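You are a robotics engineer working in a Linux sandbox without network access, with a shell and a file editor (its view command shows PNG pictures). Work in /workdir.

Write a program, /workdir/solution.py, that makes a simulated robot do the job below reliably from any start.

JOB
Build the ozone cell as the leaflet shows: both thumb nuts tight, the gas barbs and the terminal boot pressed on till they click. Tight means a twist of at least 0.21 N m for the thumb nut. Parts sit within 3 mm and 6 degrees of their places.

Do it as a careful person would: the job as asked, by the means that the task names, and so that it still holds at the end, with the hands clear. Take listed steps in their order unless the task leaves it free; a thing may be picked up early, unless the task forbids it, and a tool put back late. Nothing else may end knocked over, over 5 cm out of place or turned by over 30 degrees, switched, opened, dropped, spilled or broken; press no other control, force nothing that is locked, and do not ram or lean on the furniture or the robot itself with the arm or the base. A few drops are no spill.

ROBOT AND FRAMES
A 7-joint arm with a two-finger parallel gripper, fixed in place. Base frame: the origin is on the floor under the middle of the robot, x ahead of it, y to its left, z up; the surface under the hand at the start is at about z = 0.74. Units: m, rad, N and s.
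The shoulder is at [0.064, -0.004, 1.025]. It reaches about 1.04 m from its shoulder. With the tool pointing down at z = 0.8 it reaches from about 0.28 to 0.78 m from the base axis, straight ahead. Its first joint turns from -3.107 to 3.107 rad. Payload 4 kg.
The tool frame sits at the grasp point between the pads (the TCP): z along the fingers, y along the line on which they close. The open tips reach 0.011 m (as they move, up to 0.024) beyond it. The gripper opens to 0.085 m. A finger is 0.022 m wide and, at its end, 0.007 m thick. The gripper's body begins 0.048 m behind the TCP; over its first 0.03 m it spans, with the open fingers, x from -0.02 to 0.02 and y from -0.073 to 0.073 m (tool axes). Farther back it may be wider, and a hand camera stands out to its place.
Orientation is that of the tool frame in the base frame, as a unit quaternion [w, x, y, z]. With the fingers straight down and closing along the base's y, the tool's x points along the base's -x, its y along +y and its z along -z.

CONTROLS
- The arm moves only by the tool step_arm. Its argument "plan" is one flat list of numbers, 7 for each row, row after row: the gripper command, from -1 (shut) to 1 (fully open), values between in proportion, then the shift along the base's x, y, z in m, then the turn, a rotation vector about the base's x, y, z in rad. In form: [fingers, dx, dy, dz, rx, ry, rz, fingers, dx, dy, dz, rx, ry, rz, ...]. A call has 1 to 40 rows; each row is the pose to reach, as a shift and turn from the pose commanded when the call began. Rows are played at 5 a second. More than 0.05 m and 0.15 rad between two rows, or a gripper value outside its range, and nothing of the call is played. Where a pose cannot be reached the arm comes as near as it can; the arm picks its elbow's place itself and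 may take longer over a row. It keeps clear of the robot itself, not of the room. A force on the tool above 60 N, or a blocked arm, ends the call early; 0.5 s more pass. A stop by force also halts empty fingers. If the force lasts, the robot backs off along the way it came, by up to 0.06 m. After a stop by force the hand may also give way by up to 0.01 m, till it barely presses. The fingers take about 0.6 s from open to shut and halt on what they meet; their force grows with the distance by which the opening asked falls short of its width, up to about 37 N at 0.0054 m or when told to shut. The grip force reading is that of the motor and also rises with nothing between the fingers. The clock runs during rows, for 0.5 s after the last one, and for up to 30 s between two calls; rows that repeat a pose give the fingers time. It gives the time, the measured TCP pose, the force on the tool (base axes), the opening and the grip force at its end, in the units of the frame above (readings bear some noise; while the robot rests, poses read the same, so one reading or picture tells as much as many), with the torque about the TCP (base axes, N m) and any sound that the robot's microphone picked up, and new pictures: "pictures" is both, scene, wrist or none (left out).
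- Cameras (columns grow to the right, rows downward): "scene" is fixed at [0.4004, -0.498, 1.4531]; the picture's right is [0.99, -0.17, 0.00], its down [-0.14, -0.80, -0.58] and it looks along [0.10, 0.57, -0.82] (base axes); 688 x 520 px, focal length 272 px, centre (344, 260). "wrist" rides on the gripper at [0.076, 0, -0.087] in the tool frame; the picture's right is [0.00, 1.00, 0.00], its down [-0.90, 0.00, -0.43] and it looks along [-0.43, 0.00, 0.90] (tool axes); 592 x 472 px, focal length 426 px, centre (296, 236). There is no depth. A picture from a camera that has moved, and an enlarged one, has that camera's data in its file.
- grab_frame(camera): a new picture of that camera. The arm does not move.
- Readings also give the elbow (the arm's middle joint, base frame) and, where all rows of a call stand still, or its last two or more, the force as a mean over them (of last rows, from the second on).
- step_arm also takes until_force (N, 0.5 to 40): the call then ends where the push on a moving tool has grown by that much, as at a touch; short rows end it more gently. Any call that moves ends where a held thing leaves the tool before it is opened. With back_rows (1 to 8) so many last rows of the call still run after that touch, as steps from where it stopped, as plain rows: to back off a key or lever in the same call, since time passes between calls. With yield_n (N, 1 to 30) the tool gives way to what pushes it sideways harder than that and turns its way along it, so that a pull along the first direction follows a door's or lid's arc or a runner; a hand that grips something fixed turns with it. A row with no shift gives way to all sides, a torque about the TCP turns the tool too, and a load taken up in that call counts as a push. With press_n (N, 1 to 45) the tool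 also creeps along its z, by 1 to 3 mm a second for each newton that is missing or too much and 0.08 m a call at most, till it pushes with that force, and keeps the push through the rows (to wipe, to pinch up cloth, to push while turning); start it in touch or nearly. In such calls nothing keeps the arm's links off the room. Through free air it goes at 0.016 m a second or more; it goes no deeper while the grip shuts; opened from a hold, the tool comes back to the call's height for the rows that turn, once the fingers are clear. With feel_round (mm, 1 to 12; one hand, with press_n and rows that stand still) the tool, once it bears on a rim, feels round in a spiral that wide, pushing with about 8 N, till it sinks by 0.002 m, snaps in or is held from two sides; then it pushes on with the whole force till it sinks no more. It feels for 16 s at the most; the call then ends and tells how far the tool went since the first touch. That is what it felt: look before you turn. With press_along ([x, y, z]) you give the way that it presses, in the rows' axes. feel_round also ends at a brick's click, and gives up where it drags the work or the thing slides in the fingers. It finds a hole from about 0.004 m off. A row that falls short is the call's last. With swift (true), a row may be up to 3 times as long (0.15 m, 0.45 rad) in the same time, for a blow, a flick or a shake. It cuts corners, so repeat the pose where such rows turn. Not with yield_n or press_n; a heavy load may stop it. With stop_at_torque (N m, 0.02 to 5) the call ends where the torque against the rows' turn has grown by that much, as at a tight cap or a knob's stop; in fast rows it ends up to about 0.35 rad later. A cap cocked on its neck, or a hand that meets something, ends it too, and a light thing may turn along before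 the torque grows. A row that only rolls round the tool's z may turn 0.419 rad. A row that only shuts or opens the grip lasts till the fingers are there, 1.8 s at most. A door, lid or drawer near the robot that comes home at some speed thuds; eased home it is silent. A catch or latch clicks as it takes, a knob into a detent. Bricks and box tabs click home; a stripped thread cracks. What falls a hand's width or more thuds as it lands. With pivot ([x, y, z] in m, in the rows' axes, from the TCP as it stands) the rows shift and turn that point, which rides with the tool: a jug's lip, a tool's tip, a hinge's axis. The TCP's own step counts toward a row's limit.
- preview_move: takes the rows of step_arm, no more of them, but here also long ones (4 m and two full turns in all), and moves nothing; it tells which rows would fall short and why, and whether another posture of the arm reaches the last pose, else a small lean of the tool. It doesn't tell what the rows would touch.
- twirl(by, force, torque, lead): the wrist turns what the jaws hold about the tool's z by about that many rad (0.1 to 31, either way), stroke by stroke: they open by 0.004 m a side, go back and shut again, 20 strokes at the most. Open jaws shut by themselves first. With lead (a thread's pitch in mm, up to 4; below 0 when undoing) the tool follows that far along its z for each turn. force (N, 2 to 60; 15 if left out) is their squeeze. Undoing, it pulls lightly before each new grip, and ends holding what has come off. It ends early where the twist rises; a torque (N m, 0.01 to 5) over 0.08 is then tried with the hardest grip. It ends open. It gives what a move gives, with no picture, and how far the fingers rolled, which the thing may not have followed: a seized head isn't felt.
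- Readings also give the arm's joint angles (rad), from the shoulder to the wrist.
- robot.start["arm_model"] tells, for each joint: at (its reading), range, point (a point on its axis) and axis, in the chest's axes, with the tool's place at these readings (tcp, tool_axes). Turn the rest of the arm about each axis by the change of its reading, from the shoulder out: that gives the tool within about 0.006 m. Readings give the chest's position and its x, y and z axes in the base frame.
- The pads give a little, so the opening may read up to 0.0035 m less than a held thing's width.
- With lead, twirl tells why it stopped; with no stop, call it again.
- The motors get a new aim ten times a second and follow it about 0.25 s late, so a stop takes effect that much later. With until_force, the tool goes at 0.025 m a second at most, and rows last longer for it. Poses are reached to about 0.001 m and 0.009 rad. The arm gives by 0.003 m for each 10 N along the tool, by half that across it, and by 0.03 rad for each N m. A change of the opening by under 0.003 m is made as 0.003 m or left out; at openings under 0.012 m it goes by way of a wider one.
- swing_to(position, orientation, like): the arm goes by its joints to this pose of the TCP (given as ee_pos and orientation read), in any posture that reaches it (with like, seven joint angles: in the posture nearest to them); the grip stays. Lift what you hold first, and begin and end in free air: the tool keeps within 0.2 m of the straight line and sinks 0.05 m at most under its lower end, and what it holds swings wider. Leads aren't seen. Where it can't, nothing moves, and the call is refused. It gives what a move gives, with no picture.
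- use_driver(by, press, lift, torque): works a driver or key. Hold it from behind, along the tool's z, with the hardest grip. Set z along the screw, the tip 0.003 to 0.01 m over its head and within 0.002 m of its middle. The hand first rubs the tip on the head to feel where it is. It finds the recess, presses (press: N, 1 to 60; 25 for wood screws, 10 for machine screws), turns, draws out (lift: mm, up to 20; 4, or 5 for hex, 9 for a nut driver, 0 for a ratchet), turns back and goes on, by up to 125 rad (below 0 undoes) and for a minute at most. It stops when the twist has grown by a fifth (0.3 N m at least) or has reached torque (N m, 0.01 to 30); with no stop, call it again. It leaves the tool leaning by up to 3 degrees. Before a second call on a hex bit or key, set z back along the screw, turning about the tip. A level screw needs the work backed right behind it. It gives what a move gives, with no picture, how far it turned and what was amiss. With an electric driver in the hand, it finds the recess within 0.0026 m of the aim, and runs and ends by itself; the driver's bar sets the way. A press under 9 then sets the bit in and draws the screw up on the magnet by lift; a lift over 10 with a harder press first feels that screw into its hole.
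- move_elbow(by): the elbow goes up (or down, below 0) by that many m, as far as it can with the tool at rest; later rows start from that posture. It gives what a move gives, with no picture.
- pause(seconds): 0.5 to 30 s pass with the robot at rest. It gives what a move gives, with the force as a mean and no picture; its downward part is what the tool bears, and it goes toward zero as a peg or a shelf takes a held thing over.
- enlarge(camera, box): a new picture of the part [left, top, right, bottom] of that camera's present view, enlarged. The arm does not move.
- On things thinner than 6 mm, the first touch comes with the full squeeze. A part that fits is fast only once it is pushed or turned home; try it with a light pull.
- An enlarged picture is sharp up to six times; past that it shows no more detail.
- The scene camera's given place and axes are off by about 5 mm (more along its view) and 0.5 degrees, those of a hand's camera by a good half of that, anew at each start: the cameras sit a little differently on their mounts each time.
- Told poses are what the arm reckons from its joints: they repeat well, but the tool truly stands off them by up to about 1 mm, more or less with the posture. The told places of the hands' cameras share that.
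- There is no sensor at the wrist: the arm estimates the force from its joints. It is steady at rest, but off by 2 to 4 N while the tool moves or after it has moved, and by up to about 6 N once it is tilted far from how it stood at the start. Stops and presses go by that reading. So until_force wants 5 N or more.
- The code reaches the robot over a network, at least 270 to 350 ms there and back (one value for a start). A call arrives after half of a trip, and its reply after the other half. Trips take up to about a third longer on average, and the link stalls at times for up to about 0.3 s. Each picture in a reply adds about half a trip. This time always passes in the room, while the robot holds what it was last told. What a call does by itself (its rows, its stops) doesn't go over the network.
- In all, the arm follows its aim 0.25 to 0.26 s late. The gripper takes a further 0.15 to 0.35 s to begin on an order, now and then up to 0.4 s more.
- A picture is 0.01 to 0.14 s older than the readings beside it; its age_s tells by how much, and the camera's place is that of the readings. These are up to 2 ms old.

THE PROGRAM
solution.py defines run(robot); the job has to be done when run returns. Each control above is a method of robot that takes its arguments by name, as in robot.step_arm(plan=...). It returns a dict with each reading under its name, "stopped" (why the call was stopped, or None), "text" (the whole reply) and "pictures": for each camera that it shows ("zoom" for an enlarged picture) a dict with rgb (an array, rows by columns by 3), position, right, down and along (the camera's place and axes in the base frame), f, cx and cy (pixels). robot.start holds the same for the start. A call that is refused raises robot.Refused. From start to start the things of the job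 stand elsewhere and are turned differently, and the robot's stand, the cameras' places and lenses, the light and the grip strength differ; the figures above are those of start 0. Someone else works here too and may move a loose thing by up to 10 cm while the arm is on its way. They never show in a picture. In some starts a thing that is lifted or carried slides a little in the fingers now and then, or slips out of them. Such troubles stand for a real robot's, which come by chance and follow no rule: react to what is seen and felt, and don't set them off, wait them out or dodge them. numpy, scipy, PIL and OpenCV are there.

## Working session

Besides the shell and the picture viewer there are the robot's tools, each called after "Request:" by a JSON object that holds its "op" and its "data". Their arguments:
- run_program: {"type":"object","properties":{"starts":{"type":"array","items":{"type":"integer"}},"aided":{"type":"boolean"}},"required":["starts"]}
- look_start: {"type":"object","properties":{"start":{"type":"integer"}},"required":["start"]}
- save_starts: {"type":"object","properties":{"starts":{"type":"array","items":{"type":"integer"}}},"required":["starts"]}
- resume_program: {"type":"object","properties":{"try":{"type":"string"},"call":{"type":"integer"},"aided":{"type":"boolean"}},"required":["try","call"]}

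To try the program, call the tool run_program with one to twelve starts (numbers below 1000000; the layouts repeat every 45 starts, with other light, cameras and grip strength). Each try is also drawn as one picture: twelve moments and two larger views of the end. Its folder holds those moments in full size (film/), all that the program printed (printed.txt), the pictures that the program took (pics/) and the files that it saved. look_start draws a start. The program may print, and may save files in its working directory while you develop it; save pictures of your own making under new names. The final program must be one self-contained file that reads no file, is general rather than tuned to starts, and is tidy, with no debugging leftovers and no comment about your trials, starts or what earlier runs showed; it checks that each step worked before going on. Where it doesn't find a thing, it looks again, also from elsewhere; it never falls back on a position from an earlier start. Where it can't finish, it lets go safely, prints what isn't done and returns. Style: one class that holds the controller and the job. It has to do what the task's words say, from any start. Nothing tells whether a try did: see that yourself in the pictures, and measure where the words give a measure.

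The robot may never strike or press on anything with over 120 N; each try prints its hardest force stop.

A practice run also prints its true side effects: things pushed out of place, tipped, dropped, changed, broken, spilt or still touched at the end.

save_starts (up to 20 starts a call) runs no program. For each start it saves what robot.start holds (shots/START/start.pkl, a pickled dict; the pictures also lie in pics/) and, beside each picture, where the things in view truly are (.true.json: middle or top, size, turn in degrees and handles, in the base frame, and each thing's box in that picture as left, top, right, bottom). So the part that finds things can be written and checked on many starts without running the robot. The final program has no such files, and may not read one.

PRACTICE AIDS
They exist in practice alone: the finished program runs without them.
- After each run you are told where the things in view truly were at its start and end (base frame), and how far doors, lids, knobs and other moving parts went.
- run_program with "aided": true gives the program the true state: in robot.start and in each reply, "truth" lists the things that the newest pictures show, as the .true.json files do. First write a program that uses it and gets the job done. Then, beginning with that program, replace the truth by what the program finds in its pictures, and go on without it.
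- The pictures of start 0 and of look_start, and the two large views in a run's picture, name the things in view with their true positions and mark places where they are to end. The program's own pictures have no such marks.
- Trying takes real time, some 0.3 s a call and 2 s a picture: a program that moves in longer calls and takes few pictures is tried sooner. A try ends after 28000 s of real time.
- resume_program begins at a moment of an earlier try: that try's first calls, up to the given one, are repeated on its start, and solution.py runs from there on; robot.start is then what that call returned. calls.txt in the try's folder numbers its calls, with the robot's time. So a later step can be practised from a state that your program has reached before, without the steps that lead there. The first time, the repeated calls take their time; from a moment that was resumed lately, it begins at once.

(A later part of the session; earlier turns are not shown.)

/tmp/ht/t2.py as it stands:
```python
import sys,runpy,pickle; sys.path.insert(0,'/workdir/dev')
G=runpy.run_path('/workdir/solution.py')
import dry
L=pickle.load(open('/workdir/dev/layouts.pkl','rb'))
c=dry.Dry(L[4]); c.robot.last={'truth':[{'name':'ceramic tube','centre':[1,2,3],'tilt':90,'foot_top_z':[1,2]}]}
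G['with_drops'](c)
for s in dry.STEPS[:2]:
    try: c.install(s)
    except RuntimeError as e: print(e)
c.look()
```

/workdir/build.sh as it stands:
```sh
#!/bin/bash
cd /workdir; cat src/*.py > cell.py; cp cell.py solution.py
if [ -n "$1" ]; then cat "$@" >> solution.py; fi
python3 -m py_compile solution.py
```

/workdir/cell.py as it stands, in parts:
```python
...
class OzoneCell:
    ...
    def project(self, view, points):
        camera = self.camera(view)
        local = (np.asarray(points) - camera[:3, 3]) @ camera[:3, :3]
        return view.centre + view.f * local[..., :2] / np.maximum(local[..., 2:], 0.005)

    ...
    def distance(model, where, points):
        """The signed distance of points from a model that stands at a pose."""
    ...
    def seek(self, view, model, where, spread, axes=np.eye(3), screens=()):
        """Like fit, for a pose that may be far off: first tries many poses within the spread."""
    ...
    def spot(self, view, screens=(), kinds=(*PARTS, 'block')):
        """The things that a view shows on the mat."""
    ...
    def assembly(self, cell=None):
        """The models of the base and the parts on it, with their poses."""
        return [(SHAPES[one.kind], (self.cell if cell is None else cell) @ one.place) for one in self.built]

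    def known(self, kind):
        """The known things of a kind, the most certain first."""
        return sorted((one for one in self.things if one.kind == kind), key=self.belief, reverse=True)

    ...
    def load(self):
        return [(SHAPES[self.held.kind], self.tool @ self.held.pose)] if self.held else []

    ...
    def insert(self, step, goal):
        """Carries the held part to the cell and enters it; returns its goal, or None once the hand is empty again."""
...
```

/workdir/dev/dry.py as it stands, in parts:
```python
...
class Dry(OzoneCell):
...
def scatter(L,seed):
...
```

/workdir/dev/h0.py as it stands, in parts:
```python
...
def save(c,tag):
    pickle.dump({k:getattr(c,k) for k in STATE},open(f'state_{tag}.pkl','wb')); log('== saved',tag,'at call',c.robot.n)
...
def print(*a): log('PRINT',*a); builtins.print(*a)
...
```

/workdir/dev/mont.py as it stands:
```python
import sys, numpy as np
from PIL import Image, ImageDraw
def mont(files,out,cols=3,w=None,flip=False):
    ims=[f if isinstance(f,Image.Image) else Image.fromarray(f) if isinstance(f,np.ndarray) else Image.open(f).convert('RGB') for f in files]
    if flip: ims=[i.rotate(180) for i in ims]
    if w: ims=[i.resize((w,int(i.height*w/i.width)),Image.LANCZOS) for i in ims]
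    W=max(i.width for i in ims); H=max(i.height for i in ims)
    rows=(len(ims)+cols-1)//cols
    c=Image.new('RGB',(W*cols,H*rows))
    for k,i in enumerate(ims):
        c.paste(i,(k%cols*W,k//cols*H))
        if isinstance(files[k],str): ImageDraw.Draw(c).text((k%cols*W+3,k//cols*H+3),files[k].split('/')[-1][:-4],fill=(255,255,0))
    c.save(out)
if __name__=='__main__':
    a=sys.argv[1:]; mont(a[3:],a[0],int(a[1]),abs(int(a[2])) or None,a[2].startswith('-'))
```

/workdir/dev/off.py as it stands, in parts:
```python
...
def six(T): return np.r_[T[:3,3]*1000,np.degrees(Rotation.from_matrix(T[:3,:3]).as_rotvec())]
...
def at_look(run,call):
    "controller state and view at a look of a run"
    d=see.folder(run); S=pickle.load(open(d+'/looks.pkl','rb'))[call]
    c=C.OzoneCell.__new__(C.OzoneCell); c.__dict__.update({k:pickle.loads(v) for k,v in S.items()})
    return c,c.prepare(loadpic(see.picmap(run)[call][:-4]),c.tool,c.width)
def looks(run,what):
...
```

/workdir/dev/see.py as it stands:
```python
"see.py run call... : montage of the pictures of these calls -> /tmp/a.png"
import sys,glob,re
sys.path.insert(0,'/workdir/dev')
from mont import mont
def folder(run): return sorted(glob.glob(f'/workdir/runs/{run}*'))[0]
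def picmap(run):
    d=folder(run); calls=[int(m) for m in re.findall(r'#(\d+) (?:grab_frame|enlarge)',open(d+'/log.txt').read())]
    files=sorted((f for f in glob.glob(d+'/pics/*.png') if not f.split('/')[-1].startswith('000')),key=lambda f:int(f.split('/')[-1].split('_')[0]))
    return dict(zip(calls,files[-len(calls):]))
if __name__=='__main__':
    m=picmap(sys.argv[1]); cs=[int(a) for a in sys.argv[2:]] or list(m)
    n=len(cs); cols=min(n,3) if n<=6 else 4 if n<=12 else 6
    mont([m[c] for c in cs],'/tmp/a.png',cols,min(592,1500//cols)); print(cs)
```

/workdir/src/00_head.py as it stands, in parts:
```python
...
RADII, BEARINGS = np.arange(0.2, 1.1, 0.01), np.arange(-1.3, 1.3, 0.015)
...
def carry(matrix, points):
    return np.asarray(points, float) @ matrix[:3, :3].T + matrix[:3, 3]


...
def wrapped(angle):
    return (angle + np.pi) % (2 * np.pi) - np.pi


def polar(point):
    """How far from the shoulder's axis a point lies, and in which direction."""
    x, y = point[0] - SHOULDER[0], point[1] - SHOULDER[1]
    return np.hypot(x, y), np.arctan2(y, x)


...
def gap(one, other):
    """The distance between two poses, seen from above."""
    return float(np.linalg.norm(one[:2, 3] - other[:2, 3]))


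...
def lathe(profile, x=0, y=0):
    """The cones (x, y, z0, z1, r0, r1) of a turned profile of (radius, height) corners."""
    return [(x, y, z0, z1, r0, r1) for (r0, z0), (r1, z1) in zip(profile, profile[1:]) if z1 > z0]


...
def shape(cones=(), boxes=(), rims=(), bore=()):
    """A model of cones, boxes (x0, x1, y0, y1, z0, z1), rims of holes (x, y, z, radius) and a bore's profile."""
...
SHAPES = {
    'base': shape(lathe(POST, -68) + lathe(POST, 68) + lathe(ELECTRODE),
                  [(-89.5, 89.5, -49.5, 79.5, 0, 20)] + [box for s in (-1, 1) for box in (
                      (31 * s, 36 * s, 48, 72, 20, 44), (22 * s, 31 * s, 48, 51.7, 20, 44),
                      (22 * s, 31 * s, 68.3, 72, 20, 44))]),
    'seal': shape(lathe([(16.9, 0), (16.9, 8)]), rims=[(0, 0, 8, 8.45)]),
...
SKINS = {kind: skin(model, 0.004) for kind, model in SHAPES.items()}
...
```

```bash
cd /workdir; cat dev/off.py; cat dev/h0.py; cat dev/t1.py; cat dev/t2.py; cat /tmp/v8.py
```

```text
"offline helpers"
import sys,glob,pickle,json,numpy as np,cv2
from PIL import Image
sys.path[:0]=['/workdir','/workdir/dev']
np.set_printoptions(precision=2,suppress=True,linewidth=170)
from mont import mont
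import cell as C
from cell import *
C.OzoneCell.astray=set(); C.OzoneCell.mirages=[]; C.OzoneCell.inland=np.ones((len(RADII),len(BEARINGS))); C.OzoneCell.snags=np.zeros((0,3))
def blank():
    c=C.OzoneCell.__new__(C.OzoneCell); c.mount=np.eye(4); c.things=[]; c.fitted=[]; c.cell=None; c.mat=None; c.heights=None; c.held=None
    return c
def T_of(p):
    T=pose(p['tcp']); T[:3,:3]=p['R']; return T
def data():
    for f in sorted(glob.glob('/workdir/runs/008_start*/data.pkl'),key=lambda f:int(f.split('start')[1].split('/')[0])): yield int(f.split('start')[1].split('/')[0]),pickle.load(open(f,'rb'))
def true_cell(D):
    b=[t for t in D['truth'] if t['name']=='cell base'][0]
    return pose((*b['centre'][:2],TABLE),(0,0,np.radians(b['yaw'])))@pose((0,-0.015,0))
def overlay(c,v,items,scale=2,crop=True,screens=(),pad=12):
    im=cv2.resize(v.rgb,None,fx=scale,fy=scale,interpolation=cv2.INTER_CUBIC); allp=[]
    for m,T in items:
        m=SHAPES[m] if isinstance(m,str) else m
        P,t=c.outline(v,m,T,[*screens,*v.screens])
        if not len(P): continue
        px,n=c.normals(v,T,P,t); miss,ok=c.match(v,px,n,1.5); allp.append(px)
        for p,k in zip(px,ok&(abs(miss)<0.8)): cv2.circle(im,tuple(np.round(((p+.5)*scale-.5)*8).astype(int)),6,(0,255,0) if k else (255,0,255),-1,shift=3)
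    if crop and allp:
        a=np.vstack(allp); l,t=np.maximum(a.min(0)-pad,0)*scale; r,b=(a.max(0)+pad)*scale; im=im[int(t):int(b),int(l):int(r)]
    return im
def loadpic(path):
    p=json.load(open(path+'.json')); p['rgb']=np.array(Image.open(path+'.png').convert('RGB')); return p
def state(run,tag):
    c=C.OzoneCell.__new__(C.OzoneCell); c.__dict__.update(pickle.load(open(glob.glob(f'/workdir/runs/{run}*/state_{tag}.pkl')[0],'rb'))); return c
def view_of(c,run,n,width=0.05):
    p=loadpic(glob.glob(f'/workdir/runs/{run}*/pics/{n:03d}_*.png')[0][:-4]); c.tool=c.told_pose(p)@np.linalg.inv(c.on_hand if hasattr(c,'on_hand') else c.lens.told); c.width=width
    return c.prepare(p,c.tool,width)
def show(*ims):
    h=max(i.shape[0] for i in ims); Image.fromarray(np.hstack([np.pad(i,((0,h-i.shape[0]),(0,4),(0,0))) for i in ims])).save('/tmp/a.png')
def six(T): return np.r_[T[:3,3]*1000,np.degrees(Rotation.from_matrix(T[:3,:3]).as_rotvec())]
import see,re
def at_look(run,call):
    "controller state and view at a look of a run"
    d=see.folder(run); S=pickle.load(open(d+'/looks.pkl','rb'))[call]
    c=C.OzoneCell.__new__(C.OzoneCell); c.__dict__.update({k:pickle.loads(v) for k,v in S.items()})
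    return c,c.prepare(loadpic(see.picmap(run)[call][:-4]),c.tool,c.width)
def looks(run,what):
    "calls of the pictures that were followed by a log line starting with what"
    out=[]; call=None; kind=None
    for l in open(see.folder(run)+'/log.txt'):
        if m:=re.search(r'#(\d+) grab_frame',l): call=int(m[1])
        if l.startswith('==== step'): kind=l.split()[-1]
        if l.startswith(what): out.append((kind,call))
    return out


# ---- dev harness
import pickle, time, os
np.set_printoptions(precision=2, suppress=True, linewidth=170)
LOG=open('log.txt','w')
import builtins
def log(*a): builtins.print(*a,file=LOG,flush=True)
def six(T): return np.r_[T[:3,3]*1000,np.degrees(Rotation.from_matrix(T[:3,:3]).as_rotvec())]
def brief(x):
    if isinstance(x,np.ndarray) and x.shape==(4,4): return 'T'+str((x[:3,3]*1000).round(1))
    if isinstance(x,SimpleNamespace):
        if hasattr(x,'effort'): return f'plan({x.effort:.2f}'+(f' rest={x.rest} lean={np.degrees(np.arccos(-x.tool[2,2].clip(-1,1))):.0f})' if hasattr(x,'tool') else ')')
        if hasattr(x,'stand'): return f'{x.kind}/{x.rest[0]}{(x.stand[:2,3]*1000).round(0)}s{x.score:.2f}'
        if hasattr(x,'kind'): return x.kind
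        return 'model' if hasattr(x,'cones') else 'view'
    if isinstance(x,list) and x and isinstance(x[0],tuple): return f'[{len(x)}]'
    if isinstance(x,(list,tuple)): return '('+' '.join(brief(i) for i in x)+')'
    if isinstance(x,(float,np.floating)): return f'{x:.3g}'
    return str(x)
class Spy:
    def __init__(s,r): s.r=r; s.start=r.start; s.Refused=r.Refused; s.n=0; s.quiet=False; s.states={}; s.last={}
    def __getattr__(s,name):
        def f(**k):
            s.n+=1
            try: r=getattr(s.r,name)(**k)
            except s.Refused as e: log(f'   #{s.n} {name} REFUSED',e,np.round(k.get('like',0),2)); raise
            if r.get('truth'): s.last=r
            if name in('grab_frame','enlarge'): log(f'   #{s.n} {name}'); return r
            if s.quiet: return r
            extra={a:b for a,b in r.items() if not a.startswith('stop') and a not in('truth','text','pictures','stopped','clock','ee_pos','orientation','ft_force','moment','gripper_width','grip_force','joint angles','elbow','chest position','chest axes','arm_model',"joints allow a turn about the tool's z of",'mean force')}
            log(f'   #{s.n} {name}',f"{len(k['plan'])//7}r" if 'plan' in k else '',{a:b for a,b in k.items() if a not in('plan','position','orientation','like')} or '','t',r.get('clock'),(np.array(r['ee_pos'])*1000),'F',np.round(r.get('mean force',r['ft_force'])),'w',r['gripper_width'],r['grip_force'],(r['stopped'] or '').replace('the force on the tool changed by as much as was asked; the commanded pose now lies on','FORCE;'+' '*99)[:110].strip(),extra or '',(np.array(r['joint angles']),np.round(k['like'],2)) if 'like' in k and abs(np.array(r['joint angles'])-k['like']).max()>0.2 else '')
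            return r
        return f
def trace(name,show_args=True):
    g=getattr(OzoneCell,name)
    def f(self,*a,**k):
        t=time.process_time(); r=g(self,*a,**k); log(name,brief(a) if show_args else '','->',brief(r),f'{time.process_time()-t:.1f}s'); return r
    setattr(OzoneCell,name,f)
for n in ('plan','confirm','take','park','search','see_held','see_base','enter','insert','push','rise','tighten','install','find_cell','tamp','tamping','scan','secure','recover'): trace(n)
trace('observe',False)
_fit=OzoneCell.fit
def fit(self,views,model,where,*a,**k):
    T,s=_fit(self,views,model,where,*a,**k)
    import sys
    who=sys._getframe(1).f_code.co_name
    if who in ('see_held','see_base','see_guide','calibrate'):
        log('      fit',[n for n in SHAPES if SHAPES[n] is model],'d',np.r_[(carry(T,model.middle)-carry(where,model.middle))*1000,np.degrees(turn_between(where,T))],round(s,2))
    return T,s
OzoneCell.fit=fit
STATE=('mirages','astray','snags','drift','on_hand','mount','aim','grip','things','built','cell','held','clutter','inland','clicks')
def save(c,tag):
    pickle.dump({k:getattr(c,k) for k in STATE},open(f'state_{tag}.pkl','wb')); log('== saved',tag,'at call',c.robot.n)
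def restore(robot,path):
    c=OzoneCell.__new__(OzoneCell); c.robot=Spy(robot); c.mirages=[]; c.astray=set(); c.snags=np.zeros((0,3)); c.__dict__.update(pickle.load(open(path,'rb')))
    c.note(robot.start if 'ee_pos' in robot.start else robot.pause(seconds=0.5)); return c

_seek=OzoneCell.seek
def seek(self,view,model,where,*a,**k):
    T,s=_seek(self,view,model,where,*a,**k); log('      seek',[n for n in SHAPES if SHAPES[n] is model],'d',np.r_[self.tool[:3,:3].T@(carry(T,model.middle)-carry(where,model.middle))*1000,np.degrees(self.tool[:3,:3].T@turn_between(where,T))],round(s,2)); return T,s
OzoneCell.seek=seek
_look=OzoneCell.look
def look(self):
    v=_look(self); self.robot.states[self.robot.n]={k:pickle.dumps(getattr(self,k)) for k in STATE+('tool','width') if k not in ('clutter','inland')}; return v
OzoneCell.look=look
_install=OzoneCell.install
def install(self,step):
    k=[i for i,s in enumerate(STEPS) if s is step][0]; log('==== step',k,step.kind); save(self,f'step{k}'); return _install(self,step)
OzoneCell.install=install
def print(*a): log('PRINT',*a); builtins.print(*a)
def guarded(c,f):
    import traceback
    try: f()
    except Exception as e: log(traceback.format_exc()); print('FAILED',repr(e))
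    pickle.dump(c.robot.states,open('looks.pkl','wb'))

def run(robot):
    c=OzoneCell(Spy(robot)); guarded(c,c.work)
# ---- dev: lets parts fall on the way, to practise the recovery
DROP={'tube':1.0,'fan':1.0,'nut':0.7,'head':0.6,'boot':0.6,'barb':0.6,'seal':0.4,'disc':0.3,'spacer':0.3}
NAMES={'tube':'ceramic tube','fan':'cell fan','nut':'thumb nut','head':'cell head','boot':'terminal boot','barb':'gas barb','seal':'tube seal','disc':'cooling disc','spacer':'cell spacer'}
def with_drops(c,chance=DROP):
    rng=np.random.default_rng(int(abs(c.tool[0,3])*1e6)); done=set(); ins=c.insert
    def insert(step,goal):
        if id(step) not in done and rng.random()<chance[step.kind]:
            hover=c.hover_over(goal@np.linalg.inv(c.held.pose),step); pts=c.obstacles(); f=rng.uniform(0.25,1.0); a=c.aim
            d=(hover[:3,3]-a[:3,3])*f
            if step.kind in CLICKING: d[2]=0.078*f
            for up in np.arange(0,0.2,0.02):
                s=lifted(a,up); e=pose(d)@s; tilt=pose(turn=(0,rng.uniform(-.2,.2),0))
                rows=c.rows(s,e,0.04); rows[-1]=rows[-1]@tilt@pose(turn=-0.4*turn_between(np.eye(4),tilt))
                if min(c.passage(r,pts)[:2].min() for r in rows)>0.012: break
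            if up: c.move(s)
            rows+=[rows[-1]]; plan=[]; g=2*c.grip/OPEN-1; wide=2*(c.held.width+0.008)/OPEN-1
            for k,r in enumerate(rows): plan+=[wide if k>=len(rows)-4 else g,*(r[:3,3]-c.aim[:3,3]),*turn_between(c.aim,r)]
            c.note(c.robot.step_arm(plan=[float(x) for x in plan])); c.aim=c.tool
            c.move(c.aim,c.aim)
            log('DROP',step.kind,'f',round(f,2),'at',brief(c.tool@c.held.pose),'cell',brief(c.cell)); done.add(id(step)); c.watch=step.kind
            c.recover(); return None
        done.add(id(step))
        return ins(step,goal)
    c.insert=insert; lk=c.look; c.watch=None; seen=set()
    def look():
        v=lk()
        for t in c.robot.last.get('truth',[]) if c.watch else ():
            key=(t['name'],*np.round(t['centre'],2),t['tilt']//10)
            if t['name']==NAMES[c.watch] and key not in seen: seen.add(key); log('TRUTH',t['name'],t['centre'],'tilt',t['tilt'],t['foot_top_z'])
        return v
    c.look=look

def run(robot):
    c=OzoneCell(Spy(robot)); with_drops(c); guarded(c,c.work)
import sys; sys.path.insert(0,'/workdir/dev')
from off import *
rows=[]
for a in sys.argv[1:]:
    run,call=a.split(':'); c,v=at_look(run,int(call)); c.astray={'nut'}; c.inland=np.ones((len(RADII),len(BEARINGS))); fits=[]; st=c.settle
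    c.settle=lambda v,g: fits.append((st(v,g),g.score)) or fits[-1][0]
    f=min(c.spot(v,c.assembly()+c.load(),kinds=('nut',)),key=lambda f:f.range); ims=[]
    p=c.project(v,f.stand[:3,3]+(0,0,.007)).astype(int); R=42
    ims.append(cv2.resize(v.rgb[p[1]-R:p[1]+R,p[0]-R:p[0]+R],(336,336),interpolation=cv2.INTER_CUBIC))
    for rest in ('upright','inverted'):
        g,iou=max([x for x in fits if x[0].rest==rest and gap(x[0].stand,f.stand)<0.02],key=lambda x:x[0].score); print(a,rest,round(iou,2),round(g.score-iou,2))
        ims.append(overlay(c,v,[('nut',g.pose)],4,False)[(p[1]-R)*4:(p[1]+R)*4,(p[0]-R)*4:(p[0]+R)*4])
    rows.append(np.hstack(ims))
Image.fromarray(np.vstack(rows)).save('/tmp/a.png')
```

```bash
cd /workdir; ./build.sh; python3 /tmp/v8.py 026_start2:297 026_start2:340 028_start17:408 028_start17:422
```

```text
026_start2:297 upright 0.94 0.51
026_start2:297 inverted 0.9 0.46
026_start2:340 upright 0.96 0.59
026_start2:340 inverted 0.95 0.65
028_start17:408 upright 0.96 0.73
028_start17:408 inverted 0.93 0.41
028_start17:422 upright 0.96 0.53
028_start17:422 inverted 0.97 0.67
```

View /tmp/a.png

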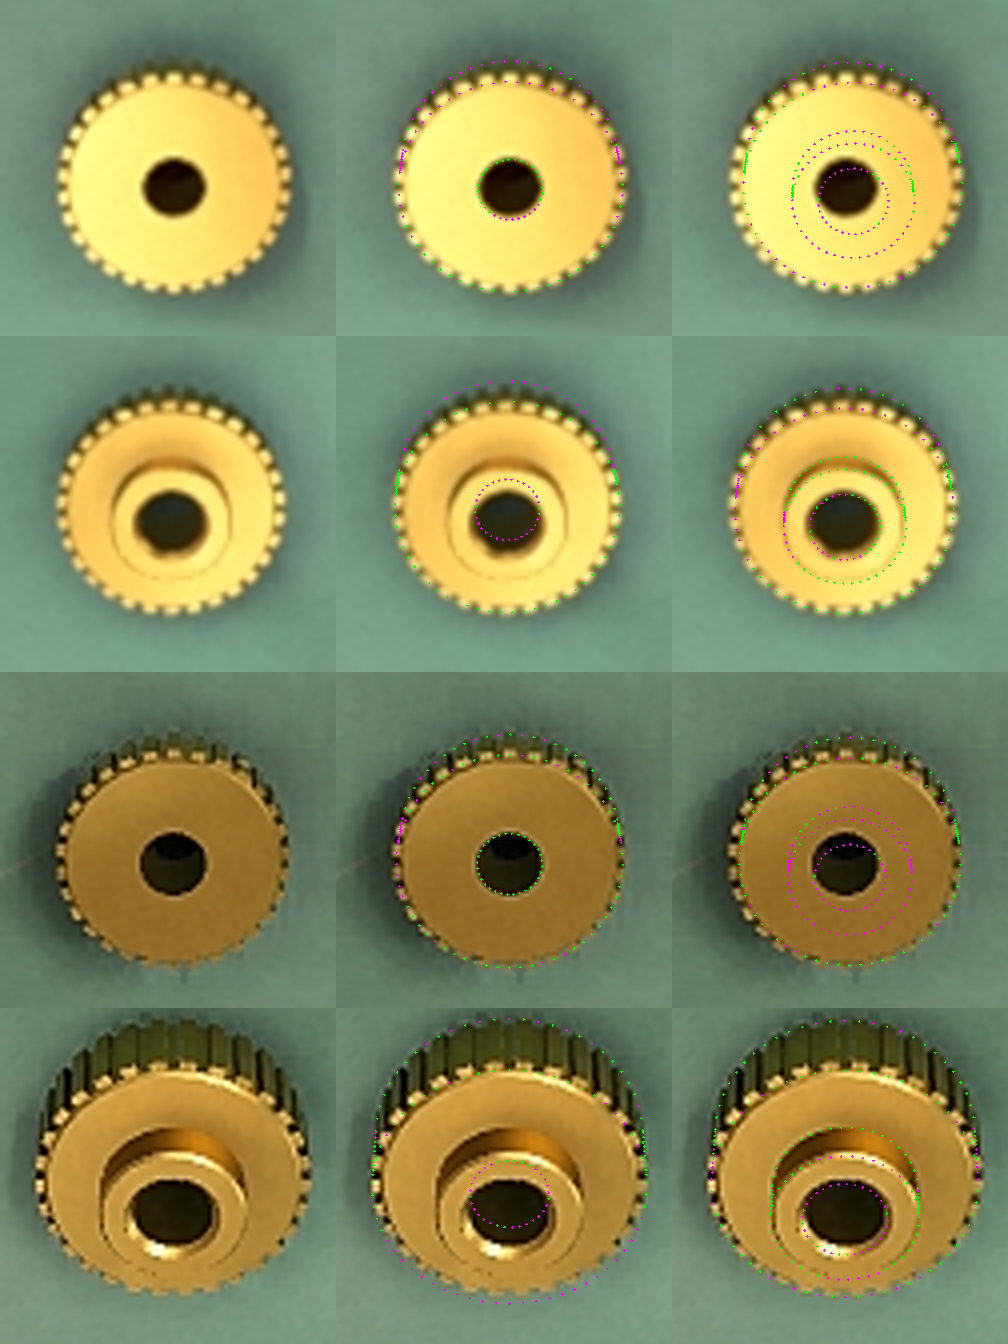

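```bash
cd /workdir; cat > /tmp/v9.py <<'E'
import sys; sys.path.insert(0,'/workdir/dev')
from off import *
import glob,os
BOSS=shape(lathe([(7.8,9),(7.8,14)]))
ims=[]
for d in sorted(glob.glob('/workdir/runs/02[5678]_start*')):
    run=os.path.basename(d)
    try: L=[c for k,c in looks(run,'confirm (nut')]
    except Exception as e: print(run,e); continue
    for call in L:
        try: c,v=at_look(run,call)
        except Exception as e: print(run,call,repr(e)); continue
        c.astray={'nut'}; c.inland=np.ones((len(RADII),len(BEARINGS)))
        F=c.spot(v,c.assembly()+c.load(),kinds=('nut',))
        if not F: print(run,call,'none'); continue
        f=min(F,key=lambda f:gap(f.stand,c.tool))
        s=c.seek(v,BOSS,f.stand,(0.001,0.001,0.0005,0,0,0))[1]
        p=c.project(v,f.stand[:3,3]+(0,0,.007)).astype(int); R=45
        im=np.pad(v.rgb,((R,R),(R,R),(0,0)))[p[1]:p[1]+2*R,p[0]:p[0]+2*R].copy()
        cv2.putText(im,f'{f.rest[0]} {s:.2f}',(0,10),0,0.4,(255,255,255)); ims.append((s,im))
ims.sort(key=lambda x:x[0]); print(np.round([s for s,_ in ims],2))
ims=[i for _,i in ims]; ims+=[ims[0]*0]*(-len(ims)%12)
Image.fromarray(np.vstack([np.hstack(ims[i:i+12]) for i in range(0,len(ims),12)])).save('/tmp/a.png')
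E
OMP_NUM_THREADS=1 python3 /tmp/v9.py
```

```text
026_start2 400 none
026_start2 453 none
026_start2 506 none
026_start2 559 none
027_start18 522 none
027_start18 529 none
027_start46 419 none
[0.11 0.12 0.14 0.15 0.15 0.16 0.16 0.18 0.18 0.18 0.19 0.2  0.2  0.2  0.21 0.21 0.21 0.21 0.21 0.21 0.22 0.22 0.22 0.23 0.24 0.24 0.24 0.24 0.25 0.26 0.28 0.28 0.29
 0.29 0.29 0.3  0.3  0.31 0.31 0.31 0.31 0.32 0.32 0.32 0.33 0.34 0.35 0.35 0.35 0.35 0.37 0.38 0.38 0.4  0.42 0.42 0.43 0.44 0.47 0.61 0.61 0.64 0.64 0.64 0.64 0.65
 0.66 0.66 0.66 0.66 0.67 0.68 0.69 0.71 0.71 0.71 0.72 0.75 0.76 0.77 0.79 0.81 0.82 0.83 0.83 0.83 0.83 0.86 0.86 0.87 0.87 0.89]
```

View /tmp/a.png

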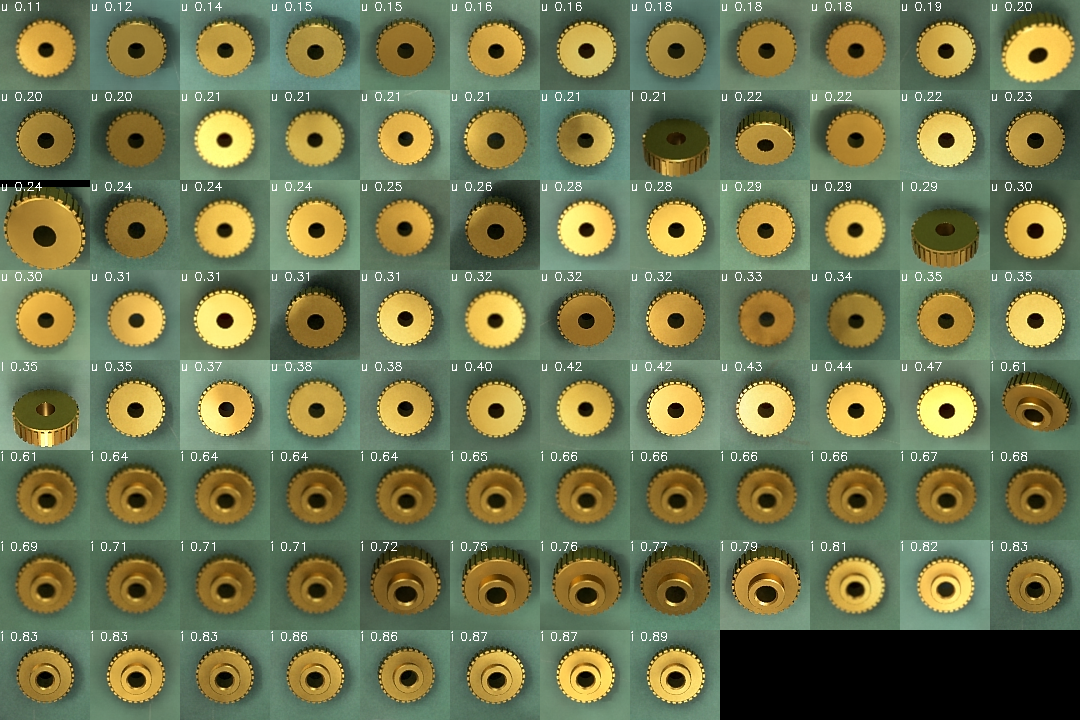

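```bash
cd /workdir; cat dev/dry.py; cat dev/resurvey.py; cat /tmp/ht/t.py; cat /tmp/ht/t2.py; nproc; free -g | head -2
```

```text
"dry.py seeds... : kinematic dry run. seed<100: stored layout; else a re-scattered one"
import sys,time,copy; sys.path.insert(0,'/workdir/dev')
from off import *
class Refused(Exception): pass
class Fake:
    Refused=Refused
    def __init__(s): s.q=np.array([0.8,0.28,0,1.45,0,1.4,2.27]); s.T=OzoneCell.tool_at(s.q); s.notes=[]; s.n=0
    def reply(s,**k): return dict(orientation=np.roll(Rotation.from_matrix(s.T[:3,:3]).as_quat(),1),ee_pos=s.T[:3,3].copy(),gripper_width=s.c.held.width if s.c.held else s.c.grip or s.c.want,grip_force=9,ft_force=[0,0,99],**{'joint angles':s.q.copy()},**{'stopped':None,**k})
    def check(s,T,what):
        c=s.c
        if not c.travelling: return
        p=c.passage(T,s.pts)
        if min(p[:2])<0.004 or p[2]<-0.002: s.notes.append(f'{what}{np.round(p*1000)}')
    def step_arm(s,plan,**k):
        T0=s.T; s.pts=s.c.obstacles(); s.n+=1
        for r in np.reshape(plan,(-1,7)):
            s.T=pose(T0[:3,3]+r[1:4],r[4:])@pose(-T0[:3,3])@T0; q=s.c.joints_for(s.T,s.q)
            if np.abs(OzoneCell.tool_at(q)-s.T).max()>0.002 or np.any(np.abs(q)>JOINT_LIMITS+.03) or np.abs(q-s.q).max()>1.2: s.notes.append(f'row{np.round(s.q,1)}->{np.round(q,1)}')
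            s.q=q; s.check(s.T,'move')
        return s.reply()
    def swing_to(s,position,orientation,like):
        s.pts=s.c.obstacles(); s.n+=1
        for q in np.linspace(s.q,like,30): s.check(OzoneCell.tool_at(q),'swing')
        s.q=np.array(like); s.T=pose(position,Rotation.from_quat(np.roll(orientation,-1)).as_rotvec()); return s.reply()
    def twirl(s,**k): return s.reply(stopped='torque')
class Dry(OzoneCell):
    def __init__(c,L):
        c.__dict__.update(copy.deepcopy(L)); c.robot=Fake(); c.robot.c=c; c.drift=c.mount=np.eye(4); c.held=None; c.grip=OPEN; c.clicks=0; c.want=0; c.travelling=False
        c.note(c.robot.reply()); c.aim=c.tool; c.log=[]
    def look(c): return SimpleNamespace(screens=[])
    def confirm(c,t): return t
    def see_held(c,v): return True
    def see_base(c,v,s): return True
    def see_guide(c,v,s): pass
    def observe(c,v,w=None): return []
    def search(c,kind,near=None): raise RuntimeError('cannot get '+kind+str([t.stand[:2,3] for t in c.known(kind)]))
    def rise(c,step,goal,tool):
        c.fit=lambda views,model,where,*a,**k: (where,1-where[2,3]/10); OzoneCell.rise(c,step,goal,tool); c.first=getattr(c,"first",0)+1
        return step.bite-0.02-step.height if step.kind=="seal" and c.first%2 else 0
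    def secure(c,*a): c.first=0; return OzoneCell.secure(c,*a)
    def tamp(c,step,tool,rise,short,force): c.log.append(f"T{np.degrees(np.arccos(-tool[2,2].clip(-1,1))):.0f}"+(f"+{short*1000:.0f}" if short else "")); OzoneCell.tamp(c,step,tool,rise,short,force); return None if short else 0
    def holds(c): return True
    def travel(c,*a,**k):
        c.travelling=True; OzoneCell.travel(c,*a,**k); c.travelling=False
    def plan(c,thing,step,may_shift=True):
        r=OzoneCell.plan(c,thing,step,may_shift)
        if may_shift: c.last=r
        return r
    def take(c,thing,tool,width):
        plan=c.last; c.want=width; c.log.append(f"{plan.rest[0].upper() if plan.rest else ''}{np.degrees(np.arccos(-plan.tool[2,2].clip(-1,1))):.0f}"+(f'e{plan.effort:.0f}' if plan.effort>8 else '')); return OzoneCell.take(c,thing,tool,width)
def scatter(L,seed):
    rng=np.random.default_rng(seed); c=Dry(L[list(L)[seed%len(L)]]); old=[t for t in c.things if t.score>1.2]; c.things=[]
    c.cell=pose(c.cell[:3,3])@spin(rng.uniform(0,7))
    for t in sorted(old,key=lambda t:-SHAPES[t.kind].radius):
        rest='lying' if seed>=1000 and t.kind in('tube','fan') else 'upright' if seed>=1000 and t.kind=='boot' else t.rest
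        if seed>=2000 and t.kind=='nut': rest='inverted' if rng.random()<0.7 else 'lying'
        if seed>=2000 and t.kind in ('seal','disc','spacer') and rng.random()<0.3: rest='lying'
        for _ in range(2000):
            p=t.stand[:3,3]+np.r_[rng.normal(size=2)*0.09,0]; n=c.thing(t.kind,rest,pose(p,(0,0,rng.uniform(0,7)))); P=carry(n.pose,SHAPES[t.kind].corners)
            if 0.3<polar(p)[0]<0.86 and p[0]>0.3 and c.clutter[cells(np.vstack([P,P+(.03,0,0)]))].max()==0 and c.distance(SHAPES[t.kind],n.pose,c.obstacles()).min()>(0.008 if t.kind=='barb' else 0.012): break
        n.score=1.8; c.things.append(n)
    return {k:getattr(c,k) for k in L[list(L)[0]]}
if __name__=='__main__':
  L=pickle.load(open('/workdir/dev/layouts.pkl','rb'))
  for seed in map(int,sys.argv[1:]):
    c=Dry(L[seed] if seed<100 else scatter(L,seed)); t=time.time(); out=[]
    for k,s in enumerate(STEPS):
        c.log=[]; c.robot.notes=[]
        try: c.install(s)
        except RuntimeError as e:
            c.log.append(f'FAIL({e})'); c.held=None; c.forget(*c.known(s.kind)[:1]); c.built.append(SimpleNamespace(kind=s.kind,place=s.place,meant=s.place))
        out.append(s.kind[:2]+'/'.join(c.log[:5]+c.log[5:][-1:])+(f' !{len(c.robot.notes)}{c.robot.notes[0]}' if c.robot.notes else ''))
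    print(seed,f'{time.time()-t:.0f}s',c.robot.n,' '.join(out),flush=True)
"redo the survey's observing and mapping offline"
import sys; sys.path.insert(0,'/workdir/dev')
from off import *
from collections import Counter
def resurvey(run):
    s=state(run,'step0'); t=open(see.folder(run)+'/log.txt').read().split('==== step 0')[0]
    calls=[int(m) for m in re.findall(r'#(\d+) grab_frame',t)]; views=[at_look(run,k)[1] for k in calls]; s.things=[]; s.clutter=np.zeros((len(RADII),len(BEARINGS))); s.inland=s.clutter*0; s.held=None; s.astray=set()
    for v in views: s.observe(v)
    extra=[]
    s.map_clutter([v for v in views if v.tool[2,3]>1.1]); return s,extra
if __name__=='__main__':
  for run in sys.argv[1:]:
    s,extra=resurvey(run); n=Counter(t.kind for t in s.things); want=Counter(st.kind for st in STEPS)+Counter(['block'])
    print(run,'missing',dict(want-n),'more',dict(n-want),'dropped',[(t.kind,(t.stand[:2,3]*1000).round(),round(t.score,2)) for t in extra],'low',[(t.kind,round(t.score,2)) for t in s.things if t.score<1.5])
import sys,pickle,runpy,numpy as np
G=runpy.run_path('/workdir/solution.py')
start=pickle.load(open('/workdir/shots/0/start.pkl','rb'))
class R:
    class Refused(Exception): pass
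    start=start; n=0
    def swing_to(s,position,orientation,like):
        s.n+=1
        if s.n>4: raise RuntimeError('enough')
        return dict(start,ee_pos=position,orientation=orientation,stopped=None,**{'joint angles':like})
    def step_arm(s,**k): return dict(start,stopped=None)
    def grab_frame(s,**k): return start
G['run'](R())
import sys,runpy,pickle; sys.path.insert(0,'/workdir/dev')
G=runpy.run_path('/workdir/solution.py')
import dry
L=pickle.load(open('/workdir/dev/layouts.pkl','rb'))
c=dry.Dry(L[4]); c.robot.last={'truth':[{'name':'ceramic tube','centre':[1,2,3],'tilt':90,'foot_top_z':[1,2]}]}
G['with_drops'](c)
for s in dry.STEPS[:2]:
    try: c.install(s)
    except RuntimeError as e: print(e)
c.look()
2
               total        used        free      shared  buff/cache   available
Mem:               3           0           3           0           0           3
```

```bash
cd /workdir; python3 - <<'E'
import sys; sys.path.insert(0,'/workdir/dev')
from off import *
L=pickle.load(open('dev/layouts.pkl','rb'))
for k,v in L.items():
    for n in ('clutter','inland'):
        if v[n].shape[0]==80: v[n]=np.pad(v[n],((10,0),(0,0)))
    v.setdefault('mirages',[])
print(list(L), list(L[list(L)[0]]), v['clutter'].shape)
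pickle.dump(L,open('dev/layouts.pkl','wb'))
E
export OMP_NUM_THREADS=1; (timeout 560 python3 dev/dry.py 0 4 101 1001 1002 > /tmp/d1.txt 2>&1 &  timeout 560 python3 dev/dry.py 1 2001 2002 2003 > /tmp/d2.txt 2>&1; wait); cat /tmp/d1.txt /tmp/d2.txt
```

```text
[1, 2, 4, 5, 8, 12, 15, 17] ['cell', 'things', 'built', 'clutter', 'on_hand', 'inland', 'mirages'] (90, 174)
Traceback (most recent call last):
  File "/workdir/dev/dry.py", line 66, in <module>
    c=Dry(L[seed] if seed<100 else scatter(L,seed)); t=time.time(); out=[]
          ~^^^^^^
KeyError: 0
1 24s 366 se0/T49 tu10 di0 sp10 di0 sp0 di0 sp0 di0 sp0 di10 se10/T0 he0 nu0 nu0 bo10/T0 baL0/10/T0 ba10/T0 fa10
2001 44s 509 seU30/0/T49 tuU0/10 di0 sp0 diL0e8/0 sp0 di0 sp0 diL0e8/U30/U30/0 sp0 di0 se0/T0 he0 nuL30/U30/U30/0 nu0 bo0/T0 baL30e8/0/T0 ba10/T0 faU10/10
2002 53s 516 se0/T49 tuU20/10 di10 sp0 di0 sp0 di0 spU30/0 diU30/U30/0 sp0 di0 seL0e9/U30/0/T0 he0 nuL30/L30/U30/U30/0 nu0 bo30/T0 ba10/T0 ba10/T0 faU10/10
2003 38s 493 se0/T49 tuU0/0 diU30/0 sp10 diU30/U30/10 sp0 di0 spU30/0 di0 sp0 di0 seU30/0/T0 he40 nuU30/U30/0 nu0 bo0/T0 ba10/T0 ba10/T0 faU10/10
```

```bash
cd /workdir; export OMP_NUM_THREADS=1; (timeout 560 python3 dev/dry.py 2 4 5 8 12 15 17 101 102 103 > /tmp/d1.txt 2>&1 &  timeout 560 python3 dev/dry.py 1001 1002 1003 104 105 106 107 108 109 > /tmp/d2.txt 2>&1; wait); cat /tmp/d1.txt /tmp/d2.txt
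```

```text
2 21s 350 se10/T49 tu10 di0 sp0 di0 sp0 di0 sp0 di0 sp0 di0 se0/T0 he0 nu0 nu0 bo10/T0 ba10/T0 ba10/T0 fa10
4 20s 355 se0/T49 tu49 di0 sp0 di0 sp0 di0 sp0 di0 sp0 di0 se0/T0 he0 nu10 nu0 bo30/T0 ba10/T0 ba10/T0 fa10
5 23s 348 se0/T49 tu10 di0 sp0 di0 sp0 di20 sp10 di0 sp0 di57 se0/T0 he0 nu0 nu0 bo10/T0 ba10/T0 ba0/T0 fa10
8 28s 372 se20/T49 tu0 di0 sp0 di0 sp49 di10 sp0 di0 sp0 di0 se0/T0 he10 nu0 nu10 bo10/T0 baL10/30/T0 ba10/T0 fa20
12 23s 367 se0/T40 tu10 di0 sp0 di0 sp0 di0 sp0 di0 sp0 di0 se0/T0 he0 nu0 nu0 boL10/30/T0 ba10/T0 ba10/T0 fa10
15 22s 352 se0/T49 tu0 di0 sp0 di0 sp0 di0 sp0 di20 sp0 di0 se0/T0 he20 nu10 nu0 bo10/T0 ba10/T0 ba10/T0 fa10
17 25s 367 se0/T49 tu0 di0 sp0 di0 sp0 di0 sp0 di10 sp10 di0 se0/T0 he0 nu0 nu10 bo10/T0 baL0/L0/10/T0 ba10/T0 fa10
101 22s 357 se0/T49 tu10 di20 sp0 di0 sp0 di0 sp0 di0 sp0 di0 se0/T0 he20 nu0 nu0 bo0/T0 ba10/T0 ba10/T0 fa10
102 24s 355 se0/T49 tu0 di10 sp0 di20 sp0 di0 sp0 di0 sp0 di0 se0/T0 he0 nu10 nu10 bo10/T0 baL0/10/T0 ba10/T0 fa10
103 25s 371 se0/T49 tu10 di0 sp20 di0 sp0 di0 sp0 di20 sp10 di20 se0/T0 he0 nu0 nu0 bo10/T0 ba0/T0 baL0/10/T0 fa10
1001 29s 392 se0/T40 tuU0/10 !1row[ 0.4  0.7  0.   0.5  0.   2.1 -0. ]->[ 0.4  0.7  0.   0.5 -0.   2.1 -0. ] di0 sp0 di0 sp0 di10 sp0 di0 sp0 di0 se0/T0 he0 nu0 nu0 bo0/T0 baL40e9/10/T0 ba10/T0 faU10/10
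1002 33s 383 se0/T49 tuU10/10 di0 sp0 di0 sp0 di0 sp0 di0 sp0 di0 se49e20/T0 !3move[ 20.  20. -11.  27.] he0 nu0 nu0 bo10/T0 ba10/T0 ba10/T0 faU10/10
1003 31s 384 se0/T49 tuU0/0 di0 sp0 di0 sp10 di10 sp0 di0 sp0 di10 se0/T0 heFAIL(the head could not be taken) nu0 nu0 bo0/T0 ba20/T0 ba10/T0 faU10/10
104 18s 315 se0/T49 tu10 di0 sp0 di0 sp0 di0 sp0 di0 sp0 di0 !1swing[ 3. 20. 20. 75.] se0/T0 he10 nu0 nu0 bo10/T0 ba10/T0 baFAIL(cannot get barb[]) fa10
105 25s 363 se0/T20+60 tu0 di0 sp0 di0 sp0 di0 sp0 di0 sp0 di0 se0/T0 he0 nu0 nu10 bo30/T0 baL57e30/10/T0 !3move[ 20.  20. -30.  27.] ba10/T0 fa10
106 16s 362 se0/T49 tu30 di10 sp0 di0 sp0 di0 sp0 di0 sp0 di0 se0/T0 he10 nu0 nu0 bo0/T0 ba10/T0 ba0/T0 fa10
107 25s 368 se0/T49 tu10 di57 sp0 di0 sp0 di57 sp0 di0 sp0 di0 se0/T0 he0 nu0 nu10 bo10/T0 baL20/10/T0 ba10/T0 fa10
108 22s 362 se20/T49 tu10 di20 sp20 di0 sp0 di10 sp10 di0 sp0 di0 se0/T0 he0 nu10 nu0 bo30/T0 baL10/10/T0 ba10/T0 fa10
109 19s 347 se0/T49 tu10 di10 sp0 di0 sp0 di0 sp0 di0 sp0 di0 se0/T0 he0 nu0 nu0 bo10/T0 ba10/T0 ba10/T0 fa10
```

```bash
cd /workdir; export OMP_NUM_THREADS=1; cat > /tmp/v10.py <<'E'
import sys; sys.path.insert(0,'/workdir/dev')
from dry import *
L=pickle.load(open('/workdir/dev/layouts.pkl','rb'))
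c=Dry(scatter(L,1003))
h=c.known('head')[0]; print(six(h.stand),polar(h.stand[:3,3]),six(c.cell))
for t in c.things:
    d=c.distance(SHAPES['head'],h.pose,carry(t.pose,SKINS[t.kind])).min()
    if d<0.06: print(t.kind,d)
for k in L:
    print(k,[(t.kind,round(polar(t.stand[:3,3])[0],2),round(np.degrees(wrapped(2*(np.arctan2(*t.stand[1::-1,0])-polar(t.stand[:3,3])[1]))/2))) for t in L[k]['things'] if t.kind in('head','fan')])
E
python3 /tmp/v10.py
```

```text
[ 761.34 -352.43  740.03    0.      0.     46.03] (np.float64(0.7849091104350675), np.float64(-0.46565276103380493)) [622.78  55.96 739.93   0.     0.    75.3 ]
block 0.041810673
head -9.313226e-10
1 [('head', np.float64(0.71), -63), ('fan', np.float64(0.58), 88)]
2 [('fan', np.float64(0.65), 23), ('head', np.float64(0.54), -66)]
4 [('head', np.float64(0.6), -42), ('fan', np.float64(0.57), 57)]
5 [('head', np.float64(0.67), 51), ('fan', np.float64(0.48), 24)]
8 [('fan', np.float64(0.52), 19), ('head', np.float64(0.5), 25)]
12 [('fan', np.float64(0.67), 30), ('head', np.float64(0.47), -56)]
15 [('head', np.float64(0.81), 18), ('fan', np.float64(0.56), 55)]
17 [('head', np.float64(0.37), 51), ('fan', np.float64(0.38), 2)]
```

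```bash
cd /workdir; ls shots | tr '\n' ' '; ls runs | sed 's/_start/ /' | awk '{print $2%45}' | sort -n | uniq | tr '\n' ' '; cat > /tmp/v11.py <<'E'
import sys; sys.path.insert(0,'/workdir/dev')
from off import *
import os
seen={}
for d in sorted(glob.glob('/workdir/runs/02[3-8]_start*')):
    run=os.path.basename(d); k=int(run.split('start')[1])%45
    if k in seen or not os.path.exists(d+'/state_step0.pkl'): continue
    try: s=pickle.load(open(d+'/state_step0.pkl','rb'))
    except Exception as e: continue
    try: seen[k]=[(t.kind,round(float(polar(t.stand[:3,3])[0]),2),round(np.degrees(wrapped(2*(np.arctan2(*t.stand[1::-1,0])-polar(t.stand[:3,3])[1]))/2))) for t in s['things'] if t.kind in('head',)], round(float(max(polar(t.stand[:3,3])[0] for t in s['things'])),2), round(float(polar(s['cell'][:3,3])[0]),2)
    except Exception as e: print(run,e)
for k in sorted(seen): print(k,seen[k])
E
python3 /tmp/v11.py
```

```text
0 1 10 11 12 13 14 15 16 17 18 19 2 3 4 5 6 7 8 9 0 1 2 3 4 5 6 7 8 9 10 11 12 13 14 15 16 17 18 19 0 ([('head', 0.55, -64)], 0.7, 0.56)
1 ([('head', 0.71, -63)], 0.72, 0.48)
2 ([('head', 0.54, -66)], 0.74, 0.41)
3 ([('head', 0.51, -45)], 0.76, 0.63)
4 ([('head', 0.6, -42)], 0.87, 0.57)
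5 ([('head', 0.67, 52)], 0.88, 0.57)
6 ([('head', 0.34, -54)], 0.83, 0.46)
7 ([('head', 0.51, -71)], 0.85, 0.56)
8 ([('head', 0.5, 25)], 0.84, 0.56)
9 ([('head', 0.49, 19)], 0.75, 0.56)
10 ([('head', 0.45, 32)], 0.72, 0.46)
11 ([('head', 0.6, 90)], 0.79, 0.47)
12 ([('head', 0.47, -56)], 0.72, 0.51)
13 ([('head', 0.51, -45)], 0.72, 0.48)
14 ([], 0.87, 0.48)
15 ([('head', 0.81, 18)], 0.81, 0.6)
16 ([('head', 0.48, 11)], 0.83, 0.55)
17 ([('head', 0.37, 50)], 0.75, 0.56)
18 ([('head', 0.54, -50)], 0.74, 0.6)
19 ([('head', 0.56, -56)], 0.7, 0.51)
```

```bash
cd /workdir; for d in runs/025_* runs/026_*; do echo "== $d: $(grep -c '^confirm.*-> None' $d/log.txt) none-confirms, $(grep -c '^recover' $d/log.txt) recovers, $(grep -c '^find_cell' $d/log.txt) find_cell"; grep '^confirm.*-> None' $d/log.txt | head -3; done; ls runs/026_start4; cat runs/026_start4/printed.txt | head -30
```

```text
== runs/025_start0: 2 none-confirms, 0 recovers, 0 find_cell
confirm (disc/u[617. 216.]s1.88) -> None 0.4s
confirm (seal/u[337. 389.]s1.86) -> None 0.5s
== runs/025_start1: 2 none-confirms, 0 recovers, 0 find_cell
confirm (boot/l[ 398. -217.]s1.65) -> None 0.3s
confirm (barb/l[ 764. -350.]s1.18) -> None 0.6s
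== runs/025_start12: 0 none-confirms, 0 recovers, 2 find_cell
== runs/025_start15: 0 none-confirms, 0 recovers, 1 find_cell
== runs/025_start3: 1 none-confirms, 0 recovers, 0 find_cell
confirm (spacer/u[500. 185.]s1.71) -> None 0.5s
== runs/025_start4: 0 none-confirms, 0 recovers, 0 find_cell
== runs/025_start5: 0 none-confirms, 0 recovers, 0 find_cell
== runs/025_start8: 5 none-confirms, 1 recovers, 1 find_cell
confirm (barb/l[810.  60.]s1.24) -> None 0.6s
confirm (barb/l[809.  60.]s1.24) -> None 0.5s
confirm (barb/l[811.  39.]s1.27) -> None 0.5s
== runs/026_start10: 1 none-confirms, 0 recovers, 0 find_cell
confirm (disc/u[399. 308.]s1.89) -> None 0.8s
== runs/026_start12: 1 none-confirms, 1 recovers, 1 find_cell
confirm (disc/u[570. 280.]s1.31) -> None 0.4s
== runs/026_start2: 4 none-confirms, 2 recovers, 0 find_cell
confirm (nut/u[438. -69.]s1.24) -> None 0.4s
confirm (nut/u[439. -71.]s1.27) -> None 0.4s
confirm (nut/u[434. -70.]s1.23) -> None 0.4s
== runs/026_start4: 0 none-confirms, 0 recovers, 0 find_cell
== runs/026_start5: 0 none-confirms, 0 recovers, 0 find_cell
== runs/026_start6: 0 none-confirms, 0 recovers, 0 find_cell
== runs/026_start7: 0 none-confirms, 0 recovers, 0 find_cell
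== runs/026_start9: 1 none-confirms, 0 recovers, 1 find_cell
confirm (disc/u[719. 162.]s1.82) -> None 0.9s
calls.txt
film
film.png
log.txt
looks.pkl
pics
printed.txt
solution.py
state_step0.pkl
state_step1.pkl
state_step10.pkl
state_step11.pkl
state_step12.pkl
state_step13.pkl
state_step14.pkl
state_step15.pkl
state_step16.pkl
state_step17.pkl
state_step18.pkl
state_step2.pkl
state_step3.pkl
state_step4.pkl
state_step5.pkl
state_step6.pkl
state_step7.pkl
state_step8.pkl
state_step9.pkl
The cell is built: both nuts are tight, and the boot, the barbs and the fan are home.
```

```bash
cd /workdir; cat > /tmp/v12.py <<'E'
import sys; sys.path.insert(0,'/workdir/dev')
from off import *
import os
for d in sorted(glob.glob('/workdir/runs/02[5-8]_start*')):
    S=[]
    for k in range(19):
        if os.path.exists(f'{d}/state_step{k}.pkl'): S.append(pickle.load(open(f'{d}/state_step{k}.pkl','rb'))['cell'])
    if not S: continue
    posts=max(polar(carry(S[-1],(x,0,0)))[0] for x in(-.068,.068))
    print(os.path.basename(d),len(S),'moves',[(k,round(gap(a,b)*1000)) for k,(a,b) in enumerate(zip(S,S[1:])) if gap(a,b)>0.004],'far post',round(posts,3),'xy',S[0][:2,3])
E
python3 /tmp/v12.py; grep -n -B12 '^find_cell' runs/026_start9/log.txt | cut -c1-170 | head -60
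```

```text
025_start0 19 moves [] far post 0.576 xy [ 0.61 -0.1 ]
025_start1 19 moves [] far post 0.545 xy [ 0.53 -0.09]
025_start12 1 moves [] far post 0.529 xy [0.57 0.08]
025_start15 19 moves [] far post 0.633 xy [ 0.66 -0.07]
025_start3 19 moves [] far post 0.644 xy [0.66 0.18]
025_start4 1 moves [] far post 0.585 xy [ 0.62 -0.1 ]
025_start5 1 moves [] far post 0.632 xy [0.62 0.06]
025_start8 19 moves [] far post 0.568 xy [ 0.61 -0.06]
026_start10 19 moves [] far post 0.479 xy [ 0.52 -0.  ]
026_start12 19 moves [(16, 5)] far post 0.529 xy [0.57 0.08]
026_start2 15 moves [] far post 0.479 xy [ 0.45 -0.12]
026_start4 19 moves [] far post 0.586 xy [ 0.62 -0.1 ]
026_start5 19 moves [] far post 0.632 xy [0.62 0.06]
026_start6 19 moves [] far post 0.527 xy [0.52 0.03]
026_start7 19 moves [] far post 0.567 xy [0.61 0.1 ]
026_start9 19 moves [] far post 0.614 xy [ 0.62 -0.  ]
027_start11 19 moves [] far post 0.53 xy [0.52 0.1 ]
027_start13 15 moves [] far post 0.551 xy [ 0.54 -0.07]
027_start14 12 moves [] far post 0.499 xy [0.52 0.11]
027_start16 2 moves [] far post 0.564 xy [0.6  0.09]
027_start17 2 moves [] far post 0.599 xy [0.62 0.02]
027_start18 16 moves [] far post 0.644 xy [ 0.66 -0.09]
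027_start19 2 moves [] far post 0.567 xy [ 0.57 -0.04]
027_start46 15 moves [] far post 0.546 xy [ 0.53 -0.09]
028_start13 19 moves [] far post 0.552 xy [ 0.54 -0.07]
028_start14 19 moves [] far post 0.5 xy [0.52 0.11]
028_start16 2 moves [] far post 0.565 xy [0.6  0.09]
028_start17 19 moves [] far post 0.6 xy [0.62 0.02]
028_start19 19 moves [] far post 0.567 xy [ 0.57 -0.04]
028_start46 18 moves [] far post 0.546 xy [ 0.53 -0.09]
028_start52 11 moves [] far post 0.569 xy [0.61 0.1 ]
028_start55 19 moves [] far post 0.481 xy [ 0.53 -0.  ]
828-      seek ['base'] d [ 0.04 -0.05  0.02 -0.02 -0.    0.03] 0.75
829-      seek ['base'] d [-0.    0.52 -0.   -0.89 -0.    1.9 ] 0.28
830-      seek ['base'] d [ 0.01  0.04  0.   -0.   -0.    0.  ] 0.28
831-      seek ['base'] d [-2.84 -3.7  -1.33 -0.03 -0.    0.05] 0.75
832-      seek ['base'] d [ 0.    0.01  0.   -0.   -0.    0.01] 0.75
833-      seek ['base'] d [ 0.92  0.55  0.43  0.11 -0.   -0.23] 0.29
834-      seek ['base'] d [ 0.01  0.02  0.    0.   -0.   -0.  ] 0.29
835-      seek ['base'] d [-5.69 -9.71 -2.66  0.01 -0.   -0.01] 0.31
836-      seek ['base'] d [ 0.01  0.03  0.01 -0.   -0.    0.01] 0.31
837-      seek ['base'] d [-1.23 -5.19 -0.58 -0.03 -0.    0.05] 0.75
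838-      seek ['base'] d [ 0.03 -0.05  0.01 -0.02 -0.    0.03] 0.75
839-observe  -> (block/u[ 641. -270.]s1.41) 0.1s
840:find_cell () -> None 3.8s
```

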